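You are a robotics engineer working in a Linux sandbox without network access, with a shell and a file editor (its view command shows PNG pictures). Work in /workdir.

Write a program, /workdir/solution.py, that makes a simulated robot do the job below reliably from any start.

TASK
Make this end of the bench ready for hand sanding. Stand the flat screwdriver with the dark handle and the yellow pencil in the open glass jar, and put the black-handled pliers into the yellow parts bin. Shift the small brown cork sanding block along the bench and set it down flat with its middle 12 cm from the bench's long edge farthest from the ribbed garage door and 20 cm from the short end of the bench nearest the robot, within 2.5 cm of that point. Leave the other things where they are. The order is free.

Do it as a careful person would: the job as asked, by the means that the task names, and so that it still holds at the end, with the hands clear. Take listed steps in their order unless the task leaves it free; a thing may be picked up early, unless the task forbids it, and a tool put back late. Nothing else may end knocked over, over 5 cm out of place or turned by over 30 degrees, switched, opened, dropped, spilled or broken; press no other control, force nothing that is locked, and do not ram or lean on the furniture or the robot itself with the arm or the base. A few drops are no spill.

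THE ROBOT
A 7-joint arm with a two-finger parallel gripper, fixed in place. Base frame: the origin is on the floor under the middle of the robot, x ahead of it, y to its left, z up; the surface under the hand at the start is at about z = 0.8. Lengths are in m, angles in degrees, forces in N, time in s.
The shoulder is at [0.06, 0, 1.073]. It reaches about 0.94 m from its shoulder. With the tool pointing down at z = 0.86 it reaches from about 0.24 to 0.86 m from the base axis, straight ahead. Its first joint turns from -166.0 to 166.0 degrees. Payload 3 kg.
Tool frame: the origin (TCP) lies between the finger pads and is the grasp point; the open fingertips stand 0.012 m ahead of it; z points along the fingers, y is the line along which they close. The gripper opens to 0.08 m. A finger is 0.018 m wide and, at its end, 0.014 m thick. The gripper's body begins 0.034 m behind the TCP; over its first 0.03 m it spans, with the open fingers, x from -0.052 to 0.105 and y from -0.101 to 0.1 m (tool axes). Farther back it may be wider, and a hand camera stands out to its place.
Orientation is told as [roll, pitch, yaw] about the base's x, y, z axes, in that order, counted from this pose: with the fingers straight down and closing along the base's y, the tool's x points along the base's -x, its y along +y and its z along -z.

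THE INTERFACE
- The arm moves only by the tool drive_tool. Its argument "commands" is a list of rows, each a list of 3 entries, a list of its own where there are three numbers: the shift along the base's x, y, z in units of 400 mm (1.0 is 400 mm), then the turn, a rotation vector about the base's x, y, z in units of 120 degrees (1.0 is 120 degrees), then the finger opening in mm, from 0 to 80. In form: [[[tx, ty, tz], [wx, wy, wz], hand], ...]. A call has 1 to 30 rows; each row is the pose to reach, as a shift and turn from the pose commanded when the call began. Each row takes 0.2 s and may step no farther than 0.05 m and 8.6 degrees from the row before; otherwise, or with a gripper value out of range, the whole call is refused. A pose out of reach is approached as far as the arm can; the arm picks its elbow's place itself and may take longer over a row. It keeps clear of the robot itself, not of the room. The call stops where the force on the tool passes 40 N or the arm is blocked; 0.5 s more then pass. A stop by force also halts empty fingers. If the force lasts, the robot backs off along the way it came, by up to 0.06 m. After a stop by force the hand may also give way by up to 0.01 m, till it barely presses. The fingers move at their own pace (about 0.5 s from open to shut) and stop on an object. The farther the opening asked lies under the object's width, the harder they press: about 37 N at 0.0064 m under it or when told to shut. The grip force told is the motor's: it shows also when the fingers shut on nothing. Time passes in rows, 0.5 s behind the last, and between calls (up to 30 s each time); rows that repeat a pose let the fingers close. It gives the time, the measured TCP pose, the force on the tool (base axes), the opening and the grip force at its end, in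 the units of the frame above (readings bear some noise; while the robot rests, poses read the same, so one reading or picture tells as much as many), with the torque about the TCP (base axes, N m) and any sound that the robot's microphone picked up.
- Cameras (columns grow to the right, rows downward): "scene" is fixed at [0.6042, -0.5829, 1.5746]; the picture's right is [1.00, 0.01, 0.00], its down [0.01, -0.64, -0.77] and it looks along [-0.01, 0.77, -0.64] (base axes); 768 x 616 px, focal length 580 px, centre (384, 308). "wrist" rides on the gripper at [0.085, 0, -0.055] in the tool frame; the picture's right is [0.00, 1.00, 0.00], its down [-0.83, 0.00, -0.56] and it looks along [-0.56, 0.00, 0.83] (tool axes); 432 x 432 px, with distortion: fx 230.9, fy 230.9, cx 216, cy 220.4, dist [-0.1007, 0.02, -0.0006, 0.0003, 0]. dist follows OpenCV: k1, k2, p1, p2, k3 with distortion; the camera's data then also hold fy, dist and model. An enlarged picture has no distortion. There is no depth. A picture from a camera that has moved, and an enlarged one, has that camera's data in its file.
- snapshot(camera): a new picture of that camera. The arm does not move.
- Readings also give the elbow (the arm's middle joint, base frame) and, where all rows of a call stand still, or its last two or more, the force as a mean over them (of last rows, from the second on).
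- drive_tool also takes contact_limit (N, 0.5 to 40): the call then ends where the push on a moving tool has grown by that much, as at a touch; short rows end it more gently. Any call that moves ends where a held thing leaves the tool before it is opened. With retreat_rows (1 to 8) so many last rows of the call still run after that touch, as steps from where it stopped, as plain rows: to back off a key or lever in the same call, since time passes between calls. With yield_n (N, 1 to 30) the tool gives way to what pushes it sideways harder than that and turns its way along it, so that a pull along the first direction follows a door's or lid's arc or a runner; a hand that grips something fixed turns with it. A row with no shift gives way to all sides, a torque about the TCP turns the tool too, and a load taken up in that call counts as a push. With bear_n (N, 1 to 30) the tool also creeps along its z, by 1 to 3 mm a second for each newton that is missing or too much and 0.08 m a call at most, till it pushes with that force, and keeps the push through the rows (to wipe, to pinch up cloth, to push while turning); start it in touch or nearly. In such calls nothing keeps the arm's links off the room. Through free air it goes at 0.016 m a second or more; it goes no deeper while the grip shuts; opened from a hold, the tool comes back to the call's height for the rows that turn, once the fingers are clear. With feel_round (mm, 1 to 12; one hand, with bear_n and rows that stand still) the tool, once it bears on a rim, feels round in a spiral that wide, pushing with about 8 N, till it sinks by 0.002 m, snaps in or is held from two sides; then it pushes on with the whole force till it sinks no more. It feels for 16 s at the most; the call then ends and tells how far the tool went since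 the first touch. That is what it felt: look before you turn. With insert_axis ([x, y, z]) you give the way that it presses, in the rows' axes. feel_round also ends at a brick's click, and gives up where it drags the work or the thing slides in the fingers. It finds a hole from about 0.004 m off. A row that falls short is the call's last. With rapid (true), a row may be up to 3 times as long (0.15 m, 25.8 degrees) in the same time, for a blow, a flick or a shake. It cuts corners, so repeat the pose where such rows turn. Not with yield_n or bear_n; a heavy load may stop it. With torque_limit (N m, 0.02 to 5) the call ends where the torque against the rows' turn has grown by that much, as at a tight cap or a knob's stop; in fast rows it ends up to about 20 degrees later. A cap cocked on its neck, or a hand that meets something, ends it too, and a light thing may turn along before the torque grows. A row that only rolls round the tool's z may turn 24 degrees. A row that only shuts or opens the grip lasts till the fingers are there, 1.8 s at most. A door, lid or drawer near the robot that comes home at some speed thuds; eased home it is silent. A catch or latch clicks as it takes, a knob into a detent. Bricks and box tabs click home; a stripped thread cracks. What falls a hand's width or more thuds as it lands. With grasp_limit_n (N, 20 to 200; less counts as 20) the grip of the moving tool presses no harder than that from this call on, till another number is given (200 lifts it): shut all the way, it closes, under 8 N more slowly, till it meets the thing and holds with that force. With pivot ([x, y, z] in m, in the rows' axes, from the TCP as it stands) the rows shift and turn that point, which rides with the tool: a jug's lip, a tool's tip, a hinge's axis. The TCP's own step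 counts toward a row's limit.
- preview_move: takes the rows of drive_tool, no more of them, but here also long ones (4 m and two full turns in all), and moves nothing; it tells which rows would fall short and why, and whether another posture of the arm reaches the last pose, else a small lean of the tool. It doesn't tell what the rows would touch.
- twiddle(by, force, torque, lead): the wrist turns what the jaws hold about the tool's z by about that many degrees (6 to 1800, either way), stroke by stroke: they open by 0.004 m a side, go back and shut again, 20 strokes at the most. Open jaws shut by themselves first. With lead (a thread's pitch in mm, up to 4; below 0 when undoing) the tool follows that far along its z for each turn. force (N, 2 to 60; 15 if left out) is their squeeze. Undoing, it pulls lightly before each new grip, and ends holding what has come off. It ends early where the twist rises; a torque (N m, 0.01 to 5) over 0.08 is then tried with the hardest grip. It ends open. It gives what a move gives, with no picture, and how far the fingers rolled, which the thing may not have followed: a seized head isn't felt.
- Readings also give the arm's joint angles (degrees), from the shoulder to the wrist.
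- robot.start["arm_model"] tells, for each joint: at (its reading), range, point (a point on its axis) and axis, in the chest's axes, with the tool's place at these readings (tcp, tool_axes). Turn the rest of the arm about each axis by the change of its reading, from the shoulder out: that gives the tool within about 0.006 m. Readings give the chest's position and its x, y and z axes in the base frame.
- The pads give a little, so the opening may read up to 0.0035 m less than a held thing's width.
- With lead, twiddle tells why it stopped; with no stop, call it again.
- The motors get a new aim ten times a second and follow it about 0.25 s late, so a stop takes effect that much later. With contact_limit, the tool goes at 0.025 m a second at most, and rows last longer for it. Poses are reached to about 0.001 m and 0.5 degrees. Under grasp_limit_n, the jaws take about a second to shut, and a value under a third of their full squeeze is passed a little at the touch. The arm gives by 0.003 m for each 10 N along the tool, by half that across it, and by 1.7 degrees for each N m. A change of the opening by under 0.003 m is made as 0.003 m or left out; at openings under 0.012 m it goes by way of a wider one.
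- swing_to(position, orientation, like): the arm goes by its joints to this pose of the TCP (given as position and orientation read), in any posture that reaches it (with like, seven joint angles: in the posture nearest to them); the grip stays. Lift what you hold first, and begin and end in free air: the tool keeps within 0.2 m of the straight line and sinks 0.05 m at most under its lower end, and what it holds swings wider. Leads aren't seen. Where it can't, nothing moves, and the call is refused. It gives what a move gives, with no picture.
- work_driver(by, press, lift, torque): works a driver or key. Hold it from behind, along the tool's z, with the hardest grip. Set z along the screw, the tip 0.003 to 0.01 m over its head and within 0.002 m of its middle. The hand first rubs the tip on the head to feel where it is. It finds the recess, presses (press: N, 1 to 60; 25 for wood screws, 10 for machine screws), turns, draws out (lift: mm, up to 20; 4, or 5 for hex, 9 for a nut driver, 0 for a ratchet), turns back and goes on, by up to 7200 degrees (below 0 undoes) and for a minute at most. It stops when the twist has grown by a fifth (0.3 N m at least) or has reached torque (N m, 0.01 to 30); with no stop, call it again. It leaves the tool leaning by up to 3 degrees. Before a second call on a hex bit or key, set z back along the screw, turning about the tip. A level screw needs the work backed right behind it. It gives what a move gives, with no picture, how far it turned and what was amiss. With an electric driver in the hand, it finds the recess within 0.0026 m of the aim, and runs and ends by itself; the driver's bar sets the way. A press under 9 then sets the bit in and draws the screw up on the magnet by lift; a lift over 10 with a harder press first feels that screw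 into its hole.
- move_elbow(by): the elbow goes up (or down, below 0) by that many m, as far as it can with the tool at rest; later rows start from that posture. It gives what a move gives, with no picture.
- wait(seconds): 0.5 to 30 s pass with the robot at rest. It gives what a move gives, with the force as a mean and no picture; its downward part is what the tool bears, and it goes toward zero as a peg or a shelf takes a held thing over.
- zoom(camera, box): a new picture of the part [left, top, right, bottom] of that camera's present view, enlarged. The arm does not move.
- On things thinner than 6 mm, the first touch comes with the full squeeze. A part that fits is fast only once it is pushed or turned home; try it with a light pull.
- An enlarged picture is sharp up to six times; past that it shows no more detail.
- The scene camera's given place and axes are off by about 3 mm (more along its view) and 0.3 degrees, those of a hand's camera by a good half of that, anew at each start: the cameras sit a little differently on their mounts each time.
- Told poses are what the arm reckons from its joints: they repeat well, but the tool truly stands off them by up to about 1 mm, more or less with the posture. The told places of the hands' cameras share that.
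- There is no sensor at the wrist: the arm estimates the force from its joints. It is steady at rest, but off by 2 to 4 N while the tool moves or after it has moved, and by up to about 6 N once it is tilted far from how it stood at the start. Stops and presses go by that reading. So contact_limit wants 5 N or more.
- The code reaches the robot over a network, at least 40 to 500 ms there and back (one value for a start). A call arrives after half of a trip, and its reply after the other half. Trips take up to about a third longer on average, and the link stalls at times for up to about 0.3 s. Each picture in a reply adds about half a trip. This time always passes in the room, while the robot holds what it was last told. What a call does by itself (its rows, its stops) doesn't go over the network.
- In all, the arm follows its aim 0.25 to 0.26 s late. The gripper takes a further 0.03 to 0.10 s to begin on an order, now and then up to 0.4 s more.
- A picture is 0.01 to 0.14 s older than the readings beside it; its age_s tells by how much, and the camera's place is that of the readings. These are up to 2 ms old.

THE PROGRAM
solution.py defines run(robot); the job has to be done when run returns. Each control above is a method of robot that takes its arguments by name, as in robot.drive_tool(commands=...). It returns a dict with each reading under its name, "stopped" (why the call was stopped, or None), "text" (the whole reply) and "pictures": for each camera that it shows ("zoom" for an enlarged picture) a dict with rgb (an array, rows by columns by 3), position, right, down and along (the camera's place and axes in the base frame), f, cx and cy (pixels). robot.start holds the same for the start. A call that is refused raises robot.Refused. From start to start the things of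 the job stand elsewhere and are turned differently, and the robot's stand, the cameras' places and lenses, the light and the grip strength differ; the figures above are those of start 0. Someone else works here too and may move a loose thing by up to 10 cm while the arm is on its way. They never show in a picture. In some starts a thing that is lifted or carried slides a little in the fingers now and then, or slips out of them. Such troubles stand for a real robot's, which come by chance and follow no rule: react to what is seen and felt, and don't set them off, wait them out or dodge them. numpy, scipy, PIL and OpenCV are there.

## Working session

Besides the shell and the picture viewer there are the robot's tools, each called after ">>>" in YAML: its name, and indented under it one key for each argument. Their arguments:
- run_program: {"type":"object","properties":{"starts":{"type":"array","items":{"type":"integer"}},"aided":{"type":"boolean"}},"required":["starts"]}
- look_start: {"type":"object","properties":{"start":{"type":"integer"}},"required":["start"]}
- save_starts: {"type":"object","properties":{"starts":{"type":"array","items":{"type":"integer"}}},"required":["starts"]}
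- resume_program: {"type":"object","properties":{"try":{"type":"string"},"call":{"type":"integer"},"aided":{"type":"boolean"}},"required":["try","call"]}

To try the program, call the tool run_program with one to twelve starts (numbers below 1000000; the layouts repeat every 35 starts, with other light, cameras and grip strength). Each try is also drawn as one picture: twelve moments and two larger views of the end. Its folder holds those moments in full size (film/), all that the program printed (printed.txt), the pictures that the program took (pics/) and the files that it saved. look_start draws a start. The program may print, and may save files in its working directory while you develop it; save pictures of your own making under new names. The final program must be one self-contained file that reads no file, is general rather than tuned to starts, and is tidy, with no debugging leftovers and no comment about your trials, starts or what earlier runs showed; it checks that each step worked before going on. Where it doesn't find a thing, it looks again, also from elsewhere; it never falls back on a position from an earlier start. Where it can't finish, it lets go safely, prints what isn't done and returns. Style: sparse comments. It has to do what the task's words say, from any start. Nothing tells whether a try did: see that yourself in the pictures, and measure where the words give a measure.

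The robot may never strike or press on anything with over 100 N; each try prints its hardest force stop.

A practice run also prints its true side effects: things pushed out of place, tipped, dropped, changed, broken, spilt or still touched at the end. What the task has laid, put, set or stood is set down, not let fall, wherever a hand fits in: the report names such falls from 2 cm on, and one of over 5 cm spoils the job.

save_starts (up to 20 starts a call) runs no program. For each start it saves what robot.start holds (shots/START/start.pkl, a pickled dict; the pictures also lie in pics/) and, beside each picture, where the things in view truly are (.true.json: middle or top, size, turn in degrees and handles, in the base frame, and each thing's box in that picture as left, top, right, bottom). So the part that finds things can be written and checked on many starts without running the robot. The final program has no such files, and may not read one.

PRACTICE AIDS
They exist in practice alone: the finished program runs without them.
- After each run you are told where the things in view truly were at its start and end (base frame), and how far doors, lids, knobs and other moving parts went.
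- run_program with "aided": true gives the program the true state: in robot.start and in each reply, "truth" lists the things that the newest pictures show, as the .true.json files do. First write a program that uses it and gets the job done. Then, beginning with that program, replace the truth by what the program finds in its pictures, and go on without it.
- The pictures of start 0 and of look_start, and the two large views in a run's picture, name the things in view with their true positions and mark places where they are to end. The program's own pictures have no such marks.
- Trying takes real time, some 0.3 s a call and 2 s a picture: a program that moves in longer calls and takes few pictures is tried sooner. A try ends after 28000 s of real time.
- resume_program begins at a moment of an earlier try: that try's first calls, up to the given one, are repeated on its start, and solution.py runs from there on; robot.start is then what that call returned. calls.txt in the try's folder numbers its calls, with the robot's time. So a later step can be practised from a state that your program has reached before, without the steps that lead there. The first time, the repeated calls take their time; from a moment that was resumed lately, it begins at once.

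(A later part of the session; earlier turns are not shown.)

```bash
cd /workdir && ls -la . src dev runs && cat src/a_head.py src/b_arm.py src/c_shapes.py
```

```text
.:
total 60
drwxr-xr-x  8 agent agent  4096 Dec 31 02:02 .
drwxr-xr-x 22 root  root   4096 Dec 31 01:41 ..
drwxr-xr-x  2 agent agent  4096 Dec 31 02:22 dev
drwxr-xr-x  2 agent agent  4096 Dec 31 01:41 pics
drwxr-xr-x  7 agent agent  4096 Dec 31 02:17 runs
drwxr-xr-x 37 agent agent  4096 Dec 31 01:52 shots
-rw-r--r--  1 agent agent 26232 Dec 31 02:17 solution.py
drwxr-xr-x  2 agent agent  4096 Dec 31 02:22 src
drwxr-xr-x  3 agent agent  4096 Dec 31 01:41 start0

dev:
total 21036
drwxr-xr-x 2 agent agent    4096 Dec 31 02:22 .
drwxr-xr-x 8 agent agent    4096 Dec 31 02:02 ..
-rw-r--r-- 1 agent agent 1874112 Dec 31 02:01 a.png
-rw-r--r-- 1 agent agent 1862116 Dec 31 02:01 b.png
-rw-r--r-- 1 agent agent 2190089 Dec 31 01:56 c.png
-rw-r--r-- 1 agent agent    2465 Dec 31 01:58 common.py
-rw-r--r-- 1 agent agent    4797 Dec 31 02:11 exp1.py
-rw-r--r-- 1 agent agent    4972 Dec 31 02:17 exp2.py
-rw-r--r-- 1 agent agent     918 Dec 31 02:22 lib.py
-rw-r--r-- 1 agent agent 3071443 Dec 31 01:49 m0.png
-rw-r--r-- 1 agent agent 3023096 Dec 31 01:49 m1.png
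-rw-r--r-- 1 agent agent 3160642 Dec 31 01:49 m2.png
-rw-r--r-- 1 agent agent 3104489 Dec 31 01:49 m3.png
-rw-r--r-- 1 agent agent 3194635 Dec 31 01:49 m4.png
-rw-r--r-- 1 agent agent     441 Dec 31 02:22 t_b.py
-rw-r--r-- 1 agent agent    1450 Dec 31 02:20 t_col.py
-rw-r--r-- 1 agent agent     705 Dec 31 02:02 t_ik.py
-rw-r--r-- 1 agent agent    1245 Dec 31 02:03 t_plan.py

runs:
total 28
drwxr-xr-x 7 agent agent 4096 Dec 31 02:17 .
drwxr-xr-x 8 agent agent 4096 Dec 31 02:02 ..
drwxr-xr-x 4 agent agent 4096 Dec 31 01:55 003_start2
drwxr-xr-x 4 agent agent 4096 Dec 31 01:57 004_start5
drwxr-xr-x 4 agent agent 4096 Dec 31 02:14 005_start30
drwxr-xr-x 4 agent agent 4096 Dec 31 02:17 006_start30
drwxr-xr-x 4 agent agent 4096 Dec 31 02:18 007_start30

src:
total 48
drwxr-xr-x 2 agent agent 4096 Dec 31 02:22 .
drwxr-xr-x 8 agent agent 4096 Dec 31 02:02 ..
-rw-r--r-- 1 agent agent 2652 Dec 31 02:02 a_head.py
-rw-r--r-- 1 agent agent 6464 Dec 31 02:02 b_arm.py
-rw-r--r-- 1 agent agent 6344 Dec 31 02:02 c_shapes.py
-rw-r--r-- 1 agent agent 5800 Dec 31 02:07 d_plan.py
-rw-r--r-- 1 agent agent 6805 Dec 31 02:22 e_view.py
-rw-r--r-- 1 agent agent 3035 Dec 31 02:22 f_bench.py
"""Tidy the end of the bench: pencil and screwdriver into the jar, pliers into the bin, cork block to its place."""
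import cv2
import numpy as np
from scipy import ndimage, optimize
from scipy.spatial.transform import Rotation

UP = np.array([0.0, 0.0, 1.0])
TOOL_DOWN = np.diag([-1.0, 1.0, -1.0])

BENCH_Z = 0.8
BENCH_WIDTH = 0.8
GOAL_FROM_END, GOAL_FROM_EDGE = 0.20, 0.12
JAR_HEIGHT, JAR_FLOOR, JAR_MOUTH, JAR_RIM, JAR_RADIUS = 0.158, 0.007, 0.041, 0.0428, 0.048
BIN_LENGTH, BIN_WIDTH, BIN_HEIGHT, BIN_LIP, BIN_FLOOR = 0.235, 0.15, 0.125, 0.07, 0.003
BLOCK_LENGTH, BLOCK_WIDTH, BLOCK_HEIGHT = 0.11, 0.062, 0.03


class Trouble(Exception):
    """A step did not work out; the job may try it again."""


# ---------------------------------------------------------------- geometry

def turn(axis, angle):
    """Rigid transforms for turns about the x, y or z axis."""
    angle = np.asarray(angle, float)
    i, j = {"x": (1, 2), "y": (2, 0), "z": (0, 1)}[axis]
    out = np.tile(np.eye(4), angle.shape + (1, 1))
    out[..., i, i] = out[..., j, j] = np.cos(angle)
    out[..., j, i], out[..., i, j] = np.sin(angle), -np.sin(angle)
    return out


def shift(x=0.0, y=0.0, z=0.0):
    offset = np.stack(np.broadcast_arrays(x, y, z), -1)
    out = np.tile(np.eye(4), offset.shape[:-1] + (1, 1))
    out[..., :3, 3] = offset
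    return out


def frame(rotation, position):
    out = np.eye(4)
    out[:3, :3], out[:3, 3] = rotation, position
    return out


def flat(x, y, heading=0.0):
    """Frame on the bench top."""
    return shift(x, y, BENCH_Z) @ turn("z", heading)


def heading(pose):
    return np.arctan2(pose[..., 1, 0], pose[..., 0, 0])


def apply(pose, points):
    return np.asarray(points) @ np.swapaxes(pose[..., :3, :3], -1, -2) + pose[..., None, :3, 3]


def unit(v):
    return v / np.maximum(np.linalg.norm(v, axis=-1, keepdims=True), 1e-9)


def rotvec(a, b):
    """Rotation vector, in base axes, that turns pose a into pose b."""
    return Rotation.from_matrix(b[..., :3, :3] @ np.swapaxes(a[..., :3, :3], -1, -2)).as_rotvec()


def apart(a, b):
    return np.linalg.norm(b[..., :3, 3] - a[..., :3, 3], axis=-1), np.linalg.norm(rotvec(a, b), axis=-1)


def blend(a, b, t):
    return frame(Rotation.from_rotvec(t * rotvec(a, b)).as_matrix() @ a[:3, :3], (1 - t) * a[:3, 3] + t * b[:3, 3])


def combos(*values):
    return [v.ravel() for v in np.meshgrid(*values, indexing="ij")]


def span(low, high, step):
    return np.linspace(low, high, int(np.ceil(abs(high - low) / step - 1e-6)) + 1)


def circle(count):
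    angle = np.arange(count) * 2 * np.pi / count
    return np.c_[np.cos(angle), np.sin(angle), np.zeros(count)]


# ---------------------------------------------------------------- arm

class Kinematics:
    def __init__(self, start):
        model = start["arm_model"]
        chest = frame(np.array(start["chest axes"]).T, start["chest position"])
        self.points = apply(chest, model["point"])
        self.axes = unit(np.array(model["axis"]) @ chest[:3, :3].T)
        self.tool = chest @ frame(Rotation.from_matrix(np.array(model["tool_axes"]).T).as_matrix(), model["tcp"])
        self.at = np.radians(model["at"])
        self.low, self.high = np.radians(model["range"]).T
        self.low[3] = np.radians(44)  # the elbow stays short of full stretch
        self.shoulder = self.points[1]

    def forward(self, q):
        """Tool poses, joint points and joint axes for rows of joint angles."""
        pose = np.tile(np.eye(4), (len(q), 1, 1))
        points, axes = [], []
        for point, axis, angle in zip(self.points, self.axes, (q - self.at).T):
            points.append(pose[:, :3, :3] @ point + pose[:, :3, 3])
            axes.append(pose[:, :3, :3] @ axis)
            step = np.tile(np.eye(4), (len(q), 1, 1))
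            step[:, :3, :3] = Rotation.from_rotvec(angle[:, None] * axis).as_matrix()
            step[:, :3, 3] = point - step[:, :3, :3] @ point
            pose = pose @ step
        return pose @ self.tool, np.stack(points, 1), np.stack(axes, 1)

    def bearing(self, points):
        return np.arctan2(points[..., 1] - self.shoulder[1], points[..., 0] - self.shoulder[0])

    def solve(self, poses, seed=None):
        """Elbow-up joint angles for the poses, and how awkward each is (infinite when out of reach)."""
        if seed is None:
            bearing = self.bearing(poses[:, :3, 3] - 0.2 * poses[:, :3, 2])
            r = poses[:, :3, :3] @ TOOL_DOWN
            yaw = np.arctan2(r[:, 1, 0] - r[:, 0, 1], r[:, 0, 0] + r[:, 1, 1])
            middle = (self.low[6] + self.high[6]) / 2
            q = np.tile(np.radians([0.0, 10, 0, 105, 0, 65, 0]), (len(poses), 1))
            q[:, 0], q[:, 6] = bearing, (bearing - yaw - middle + np.pi) % (2 * np.pi) - np.pi + middle
        else:
            q = np.array(np.broadcast_to(seed, (len(poses), 7)))
        for step in range(36):
            tool, points, axes = self.forward(q)
            error = np.c_[poses[:, :3, 3] - tool[:, :3, 3], 0.3 * rotvec(tool, poses)]
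            jacobian = np.concatenate([np.cross(axes, tool[:, None, :3, 3] - points), 0.3 * axes], 2)
            ease = -q * np.array([0, 0, 0.5, 0, 0.08, 0, 0]) * (step < 26)
            error -= np.einsum("nji,nj->ni", jacobian, ease)
            normal = np.swapaxes(jacobian, 1, 2) @ jacobian + 1e-4 * np.eye(6)
            move = ease + (jacobian @ np.linalg.solve(normal, error[..., None]))[..., 0]
            q = np.clip(q + move / np.maximum(1, np.abs(move).max(1, keepdims=True) / 0.3), self.low, self.high)
        distance, angle = apart(self.forward(q)[0], poses)
        room = np.degrees(np.minimum(q - self.low, self.high - q))
        cost = (np.maximum(0, 1 - room / [25, 25, 25, 14, 25, 60, 35]) ** 2 @ [1, 1, 1, 1, 1, 3, 2]
                + 0.2 * q[:, 4] ** 2 + 0.2 * q[:, 2] ** 2)
        reached = (distance < 0.001) & (angle < 0.01) & (np.delete(room, 3, 1).min(1) > 6)
        return q, np.where(reached, cost, np.inf)

    def links(self, q):
        """Points on the underside of the wrist and forearm."""
        _, points, axes = self.forward(q)
        elbow, wrist, side = points[:, 3], points[:, 5], axes[:, 5]
        balls = [(wrist + k * side, 0.058) for k in (-0.075, 0, 0.075)]
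        balls += [(wrist + t * (elbow - wrist) + k * side, 0.05) for t in (0.25, 0.5, 0.8) for k in (-0.06, 0.06)]
        shell = np.vstack([circle(10), circle(8) * 0.7 - UP * 0.71, -UP])
        return np.concatenate([centre[:, None] + radius * shell for centre, radius in balls], 1)


class Arm:
    def __init__(self, robot):
        self.robot = robot
        self.kinematics = Kinematics(robot.start)
        self.grip = 0.08
        self.read(robot.start)

    def read(self, reply, aim=None):
        orientation = Rotation.from_euler("xyz", reply["orientation"], degrees=True).as_matrix()
        self.pose = frame(orientation @ TOOL_DOWN, reply["position"])
        self.joints = np.radians(reply["joint angles"])
        self.opening = reply["opening"]
        self.force = np.array(reply["wrist_force"])
        self.aim = self.pose
        if aim is not None and not reply["stopped"] and self.is_at(aim):
            self.aim = aim
        return reply["stopped"]

    def is_at(self, pose):
        distance, angle = apart(self.pose, pose)
        return distance < 0.005 and angle < 0.035

    def rows(self, poses):
        return [[((p[:3, 3] - self.aim[:3, 3]) / 0.4).tolist(), (np.degrees(rotvec(self.aim, p)) / 120).tolist(),
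                 float(np.clip(self.grip * 1000, 0, 80))] for p in poses]

    def follow(self, poses, step=0.035, **options):
        """Drive through the poses; gives the reason if the arm stopped early."""
        path, last = [], self.aim
        for pose in poses:
            distance, angle = apart(last, pose)
            count = int(max(distance / step, angle / np.radians(7))) + 1
            path += [blend(last, pose, (k + 1) / count) for k in range(count)]
            last = pose
        while path:
            part = path[:30]
            part = part[:next((k for k, p in enumerate(part) if apart(self.aim, p)[1] > 2.9), 30)]
            path = path[len(part):]
            stopped = self.read(self.robot.drive_tool(commands=self.rows(part), **options), part[-1])
            if stopped:
                return stopped
            if not self.is_at(part[-1]):
                self.read(self.robot.wait(seconds=0.5), part[-1])
                if not self.is_at(part[-1]):
                    return "the arm fell short"
        return None

    def set_grip(self, opening):
        self.grip = opening
        self.follow([self.aim] * 4)

    def swing(self, pose, joints):
        angles = Rotation.from_matrix(pose[:3, :3] @ TOOL_DOWN).as_euler("xyz", degrees=True)
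        try:
            reply = self.robot.swing_to(position=pose[:3, 3].tolist(), orientation=angles.tolist(),
                                        like=np.degrees(joints).tolist())
        except self.robot.Refused as refusal:
            return str(refusal)
        return self.read(reply, pose) or (None if self.is_at(pose) else "the arm fell short")


# ---------------------------------------------------------------- shapes

def tapered_box(levels, step):
    """Surface points of a solid given as (z, x_low, x_high, y_low, y_high) levels."""
    levels = np.array(levels, float)
    points = []
    for k, (a, b) in enumerate(zip(levels, levels[1:])):
        ts = span(0, 1, step / abs(b[0] - a[0]))
        for t in ts:
            z, x0, x1, y0, y1 = a + t * (b - a)
            x, y = combos(span(x0, x1, step), span(y0, y1, step))
            cap = (k == 0 and t == 0) or (k == len(levels) - 2 and t == 1)
            keep = cap | np.isin(x, (x0, x1)) | np.isin(y, (y0, y1))
            points.append(np.c_[x, y, np.full(len(x), z)][keep])
    return np.vstack(points)


FINGER = tapered_box([(0.012, -0.009, 0.009, 0, 0.0148), (-0.005, -0.009, 0.009, 0, 0.015),
                      (-0.022, -0.0105, 0.0105, 0.012, 0.0265), (-0.034, -0.0105, 0.0105, 0.012, 0.0265)], 0.0065)
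HAND_BODY = np.vstack([
    tapered_box([(-0.034, -0.019, 0.019, -0.1, 0.1), (-0.05, -0.023, 0.023, -0.104, 0.104)], 0.009),
    tapered_box([(-0.06, -0.025, 0.025, -0.104, 0.104), (-0.1, -0.032, 0.032, -0.104, 0.104),
                 (-0.16, -0.04, 0.04, -0.1, 0.1)], 0.022),
    tapered_box([(-0.044, -0.053, -0.03, -0.017, 0.017), (-0.084, -0.053, -0.03, -0.017, 0.017)], 0.01),
    tapered_box([(-0.048, 0.085, 0.1, -0.014, 0.014), (-0.06, 0.073, 0.107, -0.014, 0.014),
                 (-0.09, 0.073, 0.107, -0.014, 0.014)], 0.012),
    [(0.03 + 0.045 * t, y, -0.087 + 0.02 * t) for t in span(0, 1, 0.2) for y in (-0.006, 0.006)],
    np.vstack([0.048 * circle(14) + z * UP for z in span(-0.1, -0.29, 0.03)]),
])
PAD_Z = 0.0035
CAMERA = frame(np.array([[0, 1, 0], [-0.829, 0, -0.559], [-0.559, 0, 0.829]]).T, [0.085, 0, -0.055])


def hand_points(opening):
    finger = FINGER + [0, opening / 2, 0]
    return np.vstack([finger, finger * [1, -1, 1], HAND_BODY])


class Tool:
    """A long thing made of tubes, each a list of (x, y, radius) stations; +x is its working end."""

    def __init__(self, name, tubes, axis_height, pitch=0.0):
        self.name = name
        self.tubes = [np.array(t, float) for t in tubes]
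        self.resting = shift(z=axis_height) @ turn("y", pitch)
        self.reach = max(t[:, 0].max() for t in self.tubes)
        self.balls = np.vstack([np.c_[[np.interp(span(t[0, 0], t[-1, 0], 0.004), t[:, 0], c) for c in t.T]].T
                                for t in self.tubes])

    def points(self, grow=0.0):
        around = np.roll(circle(8), 1, axis=1)
        return np.vstack([[x, y, 0] + (r + grow) * around for x, y, r in self.balls[::2].tolist() + [self.balls[-1]]])

    def width(self, x):
        near = self.balls[np.abs(self.balls[:, 0] - x) < 0.008]
        return 2 * (np.abs(near[:, 1]) + near[:, 2]).max() if len(near) else 0.0


PENCIL = Tool("pencil", [[(-0.0735, 0, 0.0036), (0.057, 0, 0.0038), (0.0735, 0, 0.0008)]], 0.0037)
SCREWDRIVER = Tool("screwdriver", [[
    (-0.1075, 0, 0.009), (-0.103, 0, 0.0135), (-0.085, 0, 0.0157), (-0.043, 0, 0.0157), (-0.02, 0, 0.0108),
    (-0.006, 0, 0.0125), (0.003, 0, 0.008), (0.005, 0, 0.003), (0.1075, 0, 0.003)]], 0.0125, np.radians(3))
PLIERS = Tool("pliers", [
    [(-0.0865, 0.0205 * k, 0.0058), (-0.04, 0.0208 * k, 0.0062), (-0.01, 0.0185 * k, 0.0066),
     (0.013, 0.0145 * k, 0.0068), (0.016, 0.0135 * k, 0.004), (0.036, 0.007 * k, 0.005),
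     (0.069, 0.0062 * k, 0.0062), (0.0865, 0.0035 * k, 0.0035)] for k in (-1, 1)], 0.0075)

# Boxes (x_low, x_high, y_low, y_high, height) in the thing's own frame.
BLOCK_BOXES = [(-BLOCK_LENGTH / 2, BLOCK_LENGTH / 2, -BLOCK_WIDTH / 2, BLOCK_WIDTH / 2, BLOCK_HEIGHT)]
SANDER_BOXES = [(-0.085, 0.138, -0.058, 0.058, 0.07), (-0.02, 0.12, -0.042, 0.042, 0.177),
                (-0.115, 0, -0.025, 0.025, 0.165), (-0.2, -0.11, -0.015, 0.015, 0.13)]
BIN_BOXES = [(-0.1175, 0.1175, -0.075, -0.068, BIN_HEIGHT), (-0.1175, 0.1175, 0.068, 0.075, BIN_HEIGHT),
             (-0.1175, -0.105, -0.075, 0.075, BIN_HEIGHT), (0.11, 0.1175, -0.075, 0.075, BIN_HEIGHT),
             (-0.1175, 0.1175, -0.075, 0.075, BIN_FLOOR)]


class Terrain:
    """Heights of whatever the hand has to stay above."""
    CELL, HALF = 0.002, 1.3

    def __init__(self):
        self.heights = np.full((int(2 * self.HALF / self.CELL),) * 2, BENCH_Z, np.float32)

    def window(self, pose, radius):
        """The cells round a pose, and their coordinates in its frame."""
        low = np.clip(((pose[:2, 3] - radius + self.HALF) / self.CELL).astype(int), 0, len(self.heights))
        high = np.clip(low + int(2 * radius / self.CELL) + 2, 0, len(self.heights))
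        x, y = np.meshgrid(*[(np.arange(a, b) + 0.5) * self.CELL - self.HALF - c
                             for a, b, c in zip(low, high, pose[:2, 3])], indexing="ij")
        c, s = np.cos(heading(pose)), np.sin(heading(pose))
        return self.heights[low[0]:high[0], low[1]:high[1]], c * x + s * y, c * y - s * x

    def add_boxes(self, pose, boxes, side, top):
        cells, x, y = self.window(pose, 1.5 * np.abs(boxes)[:, :4].max() + side)
        for x0, x1, y0, y1, height in boxes:
            inside = np.hypot(x - np.clip(x, x0, x1), y - np.clip(y, y0, y1)) <= side
            cells[inside] = np.maximum(cells[inside], BENCH_Z + height + (top if height > 0.01 else 0))

    def add_ring(self, pose, inner, outer, height):
        cells, x, y = self.window(pose, outer)
        inside = (np.hypot(x, y) >= inner) & (np.hypot(x, y) <= outer)
        cells[inside] = np.maximum(cells[inside], BENCH_Z + height)

    def add_tool(self, pose, tool, side, top):
        for centre, radius in zip(apply(pose, tool.balls * [1, 1, 0]), tool.balls[:, 2]):
            self.add_ring(shift(*centre), 0, radius + side, centre[2] - BENCH_Z + radius + top)

    def clearance(self, points):
        """How far each set of points could sink."""
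        cell = np.clip(((points[..., :2] + self.HALF) / self.CELL).astype(np.int32), 0, len(self.heights) - 1)
        return (points[..., 2] - self.heights[cell[..., 0], cell[..., 1]]).min(-1)

    def gap(self, poses, points):
        poses, points = poses.reshape(-1, 4, 4).astype(np.float32), points.astype(np.float32)
        return np.concatenate([self.clearance(apply(poses[k:k + 400], points)) for k in range(0, len(poses), 400)]
                              + [np.zeros(0)])
```

```bash
cd /workdir && cat src/d_plan.py src/e_view.py src/f_bench.py
```

```text
# ---------------------------------------------------------------- planning

TOOLS = {tool.name: tool for tool in (PENCIL, SCREWDRIVER, PLIERS)}
WIDTHS = {"pencil": 0.0075, "screwdriver": 0.031, "pliers": 0.054, "block": BLOCK_WIDTH}
OPEN_TO_TAKE = {"pencil": 0.026, "screwdriver": 0.052, "pliers": 0.076, "block": 0.08}
OPEN_TO_LEAVE = {"pencil": 0.014, "screwdriver": 0.046, "pliers": 0.066, "block": 0.08}
SAFE_Z = BENCH_Z + 0.2


def body_points(name, grow=0.0):
    if name in TOOLS:
        return TOOLS[name].points(grow)
    x, y = BLOCK_LENGTH / 2 + grow, BLOCK_WIDTH / 2 + grow
    return tapered_box([(0, -x, x, -y, y), (BLOCK_HEIGHT, -x, x, -y, y)], 0.01)


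def resting(name):
    return TOOLS[name].resting if name in TOOLS else np.eye(4)


def holds(name, stations, tilts):
    """Tool poses in the frame of a lying thing, for pads at the stations and fingers leaning by the tilts."""
    station, tilt, flip = combos(stations, np.radians(tilts), (0, np.pi))
    corner = 0.0085 * np.cos(tilt) + 0.009 * np.abs(np.sin(tilt))
    middle = {"pencil": 0, "screwdriver": 0.0145, "pliers": 0, "block": 0.015}[name]
    pads = shift(station, 0, np.maximum(middle, corner + 0.001))
    poses = pads @ turn("y", -tilt) @ turn("z", flip) @ frame(TOOL_DOWN, PAD_Z * UP)
    return np.linalg.inv(resting(name)) @ poses


def lower_end(hold):
    return 1.0 if hold[0, 3] < 0 else -1.0


def into_jar(jar, name, hold):
    """Poses of a tool standing on the jar's floor, and how far each is from leaning at rest."""
    bearing, lean, foot = combos(np.radians(np.arange(0, 360, 12)), np.radians([-16, -8, 0, 6, 12, 17, 21]),
                                 span(-0.024, 0.024, 0.006))
    end = lower_end(hold)
    poses = (jar @ turn("z", bearing) @ shift(foot, 0, JAR_FLOOR + 0.002) @ turn("y", np.pi / 2 - lean)
             @ turn("z", (end < 0) * np.pi) @ shift(-end * TOOLS[name].reach))
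    return poses, 0.075 * (np.cos(lean) - np.cos(0.55))


def into_bin(bin_pose, name, hold):
    """Poses of the pliers with one end on the bin's floor, and the height of their middle."""
    bearing, slope, back, side = combos(np.radians([-24, -12, 0, 12, 24, 156, 168, 180, 192, 204]),
                                        np.radians(span(24, 63, 3)), span(-0.03, 0.03, 0.015), (-0.015, 0, 0.015))
    end = lower_end(hold)
    reach = TOOLS[name].reach
    poses = (bin_pose @ shift(back, side, BIN_FLOOR + 0.008 + reach * np.sin(slope)) @ turn("z", bearing)
             @ turn("y", slope) @ turn("z", (end < 0) * np.pi))
    return poses, reach * np.sin(slope) + 0.1 * np.abs(side) + 0.05 * np.abs(back)


class Planner:
    def __init__(self, kinematics, things):
        self.kinematics = kinematics
        self.things = things

    def terrain(self, without=None, close=None):
        """Everything but one thing, with a margin; a narrow one round the thing that is being worked on."""
        terrain = Terrain()
        for name, pose in self.things.items():
            side, top = (0.004, 0.004) if name == close else (0.011, 0.008)
            if name == without:
                continue
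            if name in TOOLS:
                terrain.add_tool(pose, TOOLS[name], side - 0.003, top - 0.003)
            elif name == "jar":
                terrain.add_ring(pose, 0, JAR_RADIUS, JAR_FLOOR)
                terrain.add_ring(pose, JAR_MOUTH - side, JAR_RADIUS + 0.011, JAR_HEIGHT + top)
            else:
                boxes = {"bin": BIN_BOXES, "sander": SANDER_BOXES, "block": BLOCK_BOXES}[name]
                terrain.add_boxes(pose, boxes, side, top)
        return terrain

    def posture(self, terrain, poses, rise):
        """Cost of the arm's posture at the poses and at a height above them."""
        q, cost = self.kinematics.solve(poses)
        cost[terrain.clearance(self.kinematics.links(q)) < 0.012] = np.inf
        from_column = np.linalg.norm(apply(poses, HAND_BODY[::5])[..., :2] - self.kinematics.shoulder[:2], axis=-1)
        cost += np.where(from_column.min(1) < 0.14, np.inf, 20 * np.maximum(0, 0.2 - from_column.min(1)))
        good = np.isfinite(cost)
        if good.any():
            raised = shift(z=np.broadcast_to(rise, good.shape)[good]) @ poses[good]
            cost[good] = np.maximum(cost[good], self.kinematics.solve(raised, q[good])[1])
        return cost

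    def taking(self, name, poses, terrain):
        """Cost of taking the thing with the tool at each of the poses."""
        cost = np.full(len(poses), np.inf)
        free = terrain.gap(poses, hand_points(OPEN_TO_TAKE[name])) > 0
        if free.any():
            cost[free] = self.posture(terrain, poses[free], 0.12)
        return cost

    def putting(self, name, hold, container, terrain):
        """The best tool pose for letting go in a container: (cost, pose, gap under the thing)."""
        poses, settle = (into_jar if container == "jar" else into_bin)(self.things[container], name, hold)
        fits = terrain.gap(shift(z=0.006) @ poses, body_points(name, 0.003)) > 0
        poses, settle = poses[fits], settle[fits]
        tools = poses @ hold
        near = np.linalg.norm(tools[:, :3, 3] - self.kinematics.shoulder, axis=1) < 0.935
        poses, settle, tools = poses[near], settle[near], tools[near]
        gap = np.maximum(0, -terrain.gap(tools, hand_points(OPEN_TO_LEAVE[name])))
        cost = 100 * (1.5 * gap + settle)
        order = np.argsort(cost)
        order = order[gap[order] < 0.04][:700]
        if not len(order):
            return np.inf, None, None
        tools = shift(z=gap) @ tools
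        rise = (JAR_HEIGHT if container == "jar" else BIN_HEIGHT) + 0.02 - gap
        cost = cost[order] + self.posture(terrain, tools[order], rise[order])
        best = order[np.argmin(cost)]
        return cost.min(), tools[best], gap[best]


# ---------------------------------------------------------------- pictures

def lookup(image, pixels, border=np.nan):
    """Bilinear values at picture coordinates of any shape."""
    count = pixels.size // 2
    padded = np.full((-(-count // 1024) * 1024, 2), -9, np.float32)
    padded[:count] = np.nan_to_num(pixels.reshape(-1, 2) - 0.5, nan=-9)
    values = cv2.remap(image, padded.reshape(-1, 1024, 2), None, cv2.INTER_LINEAR, borderValue=(border,) * 4)
    return values.reshape((-1,) + image.shape[2:])[:count].reshape(pixels.shape[:-1] + image.shape[2:])


def masked_blur(image, sigma):
    seen = np.isfinite(image)
    weight = cv2.GaussianBlur(seen.astype(np.float32), (0, 0), sigma)
    total = cv2.GaussianBlur(np.where(seen, image, 0).astype(np.float32), (0, 0), sigma)
    return np.where(seen, total / np.maximum(weight, 1e-6), np.nan)


def ramp(value, low, high):
    return np.clip((value - low) / (high - low), 0, 1)


def bump(value, middle, width):
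    return np.exp(-((value - middle) / width) ** 2)


class Camera:
    """What is learnt about one camera: how it truly sits on its mount, and how the bench looks in it."""

    def __init__(self):
        self.error = np.zeros(6)
        self.bench_colour = np.array([0.34, 0.14])

    @staticmethod
    def correction(error):
        return frame(Rotation.from_rotvec(error[3:]).as_matrix(), error[:3])


class View:
    def __init__(self, picture, camera):
        self.camera = camera
        self.told = frame(np.array([picture[k] for k in ("right", "down", "along")]).T, picture["position"])
        self.told[:3, :3] = Rotation.from_matrix(self.told[:3, :3]).as_matrix()
        self.focal, self.centre = picture["f"], np.array([picture["cx"], picture["cy"]])
        self.distortion = picture.get("dist")
        self.rgb = np.asarray(picture["rgb"], np.float32) + 4
        self.size = np.array(self.rgb.shape[1::-1])
        self.hidden = np.zeros(self.rgb.shape[:2], np.uint8)
        self.cues = {}

    @property
    def pose(self):
        return self.told @ Camera.correction(self.camera.error)

    def project(self, points):
        pose = self.pose.astype(np.float32)
        local = (np.asarray(points, np.float32) - pose[:3, 3]) @ pose[:3, :3]
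        xy = local[..., :2] / np.where(local[..., 2:] > 0.005, local[..., 2:], np.nan)
        if self.distortion is not None:
            k1, k2, p1, p2, _ = np.asarray(self.distortion, np.float32)
            x, y = xy[..., 0], xy[..., 1]
            r2 = np.minimum(x * x + y * y, 4)
            gain = 1 + k1 * r2 + k2 * r2 * r2
            xy = np.stack([x * gain + 2 * p1 * x * y + p2 * (r2 + 2 * x * x),
                           y * gain + 2 * p2 * x * y + p1 * (r2 + 2 * y * y)], -1)
        return xy * np.float32(self.focal) + self.centre.astype(np.float32)

    def outline(self, points):
        pixels = self.project(points)
        pixels = pixels[np.isfinite(pixels).all(1)].clip(-2e4, 2e4)
        mask = np.zeros_like(self.hidden)
        if len(pixels) > 2:
            cv2.fillConvexPoly(mask, cv2.convexHull(pixels.astype(np.int32)), 1)
        return mask

    def hide(self, solids, pixels):
        """Blank out convex solids, given by their points."""
        mask = np.max([self.outline(points) for points in solids], axis=0)
        self.hidden |= cv2.dilate(mask, np.ones((2 * pixels + 1,) * 2, np.uint8))
        self.cues = {}

    def colour(self, sigma):
        """Yellowness and redness, which change little with the light."""
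        r, g, b = np.moveaxis(cv2.GaussianBlur(self.rgb, (0, 0), sigma), -1, 0)
        return np.stack([np.log((r + g) / (2 * b)), np.log(r / g)], -1)

    def cue(self, name):
        """A picture that is about 1 higher on a material than on the bench."""
        if name not in self.cues:
            sigma = 0.6 if name in ("dark", "steel", "pencil", "gold") else 1.3
            light = np.log(cv2.GaussianBlur(self.rgb.sum(2), (0, 0), 0.5))
            yellow, red = np.moveaxis(self.colour(sigma) - self.camera.bench_colour, -1, 0)
            image = {
                "light": lambda: light,
                "dark": lambda: -light - 2.2 * np.minimum(yellow, 0.3),
                "steel": lambda: ramp(-yellow, -0.05, 0.15),
                "pencil": lambda: ramp(yellow, 0.03, 0.45) * ramp(red, 0.42, 0.28),
                "gold": lambda: np.minimum(yellow, 0.7) * 2,
                "cork": lambda: ramp(red, 0.055, 0.11) * ramp(red, 0.26, 0.2) * ramp(yellow - 3 * red, 0.12, 0.0)
                * ramp(yellow, 0.08, 0.16),
                "plastic": lambda: ramp(yellow - 1.5 * np.maximum(red, 0), 0.15, 0.4),
                "glass": lambda: ramp(0.35 * yellow - red, 0.02, 0.075) * ramp(yellow, 0.3, 0.15),
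                "rust": lambda: ramp(red - 0.5 * yellow, 0.05, 0.14),
            }[name]()
            self.cues[name] = np.where(self.hidden > 0, np.nan, image).astype(np.float32)
        return self.cues[name]

    def sample(self, name, points):
        return lookup(self.cue(name), self.project(points))

    def sharpness(self, points):
        """Pixels per millimetre, capped where more is of no use."""
        return np.minimum(self.focal / 1000 / np.linalg.norm(points - self.pose[:3, 3], axis=-1), 1.2)

    def sees(self, points):
        return np.isfinite(self.sample("light", points))


class Grid:
    """Cells in a level plane; rows run along the frame's y and columns along its x."""

    def __init__(self, pose, xs, ys, cell):
        self.pose, self.cell = pose, cell
        self.xs, self.ys = np.arange(*xs, cell), np.arange(*ys, cell)
        x, y = np.meshgrid(self.xs, self.ys)
        self.points = apply(pose, np.stack([x, y, np.zeros_like(x)], -1)).astype(np.float32)

    def index(self, points):
        local = apply(np.linalg.inv(self.pose), points)
        return (local[..., :2] - [self.xs[0], self.ys[0]]) / self.cell

    def texture(self, view):
        light = masked_blur(view.sample("light", self.points), 0.8)
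        return np.clip(light - masked_blur(light, 4), -0.25, 0.25)


def polish(score, pose, moves, steps, rounds):
    """Pattern search; moves turns rows of offsets into transforms of the pose."""
    offsets = np.stack(combos(*[(0, -1, 1)] * len(steps)), 1) * steps
    for size in rounds:
        for _ in range(6):
            poses = moves(pose, offsets * size)
            scores = score(poses, size)
            best = np.argmax(scores)
            pose = poses[best]
            if best == 0:
                break
    return pose, scores[best]


def slide(pose, offsets):
    """Move a pose over the bench, along and across its own heading."""
    level = shift(*pose[:3, 3]) @ turn("z", heading(pose))
    return level @ shift(offsets[:, 0], offsets[:, 1]) @ turn("z", offsets[:, 2]) @ np.linalg.inv(level) @ pose


# ---------------------------------------------------------------- the bench

def bench_edges(step):
    """Points on the end and the two long edges, with inward normals.

    The bench frame stands in the middle of the short end, with x running up the bench."""
    across, along = span(-0.39, 0.39, step), span(0.01, 0.8, step)
    points = [(0, y, 0) for y in across] + [(x, k * BENCH_WIDTH / 2, 0) for k in (-1, 1) for x in along]
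    normals = [(1, 0, 0)] * len(across) + [(0, -k, 0) for k in (-1, 1) for _ in along]
    return np.array(points), np.array(normals, float)


def find_bench(views):
    """The end of the bench next to the robot, from the step in brightness at its three edges."""
    grid = Grid(flat(0, 0), (-1.6, 1.6), (-1.6, 1.6), 0.01)
    slopes, weights = 0, 0.3
    for view in views:
        light = masked_blur(view.sample("light", grid.points), 1.3)
        slope = np.stack(np.gradient(light)[::-1], -1)
        slope /= np.maximum(np.linalg.norm(slope, axis=-1, keepdims=True), 0.1)
        weight = np.isfinite(slope[..., :1]) * np.isfinite(slope[..., 1:]) * 1.0
        slopes, weights = slopes + np.nan_to_num(slope) * weight, weights + weight
    slopes = (slopes / weights).astype(np.float32)
    middle, half = (len(grid.xs) / 2,) * 2, int(round(BENCH_WIDTH / 2 / grid.cell))
    x, y = np.meshgrid(grid.xs, grid.ys)
    outside = np.hypot(np.maximum(x, 0), np.maximum(np.abs(y) - BENCH_WIDTH / 2, 0))
    allowed = (outside > 0.1) & (outside < 0.7) & (x > -1.15)
    best = (-np.inf, None)
    for degrees in np.arange(0, 360, 1.5):
        c, s = np.cos(np.radians(degrees)), np.sin(np.radians(degrees))
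        turned = cv2.warpAffine(slopes, cv2.getRotationMatrix2D(middle, degrees, 1), slopes.shape[:2])
        end = cv2.blur(turned @ np.float32([c, s]), (1, 2 * half + 1))
        side = cv2.blur(turned @ np.float32([-s, c]), (2 * half + 1, 1), anchor=(0, 0))
        score = np.where(allowed, 1.5 * end + np.roll(side, half, 0) - np.roll(side, -half, 0), -9)
        at = np.unravel_index(np.argmax(score), score.shape)
        if score[at] > best[0]:
            best = (score[at], flat(0, 0, np.radians(degrees)) @ shift(x[at], y[at]))
    return best[1], best[0]


def fit_bench(views, bench):
    """Refine the bench frame on edges that are seen from above the bench, where its side face is hidden."""
    points, normals = bench_edges(0.008)

    def score(poses, size):
        at, inward = apply(poses, points), normals @ np.swapaxes(poses[:, :3, :3], 1, 2)
        total = np.zeros(len(poses))
        for view in views:
            above = ((view.pose[:3, 3] - apply(bench, points)) * (normals @ bench[:3, :3].T)).sum(-1) > -0.02
            reach = 0.0015 + 0.001 * size
            step = view.sample("light", at + reach * inward) - view.sample("light", at - reach * inward)
            total += (np.nan_to_num(step).clip(-0.2, 0.6) * view.sharpness(at) * above).sum(1)
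        return total

    return polish(score, bench, slide, (0.001, 0.001, 0.002), (8, 4, 2, 1, 0.5))[0]
```

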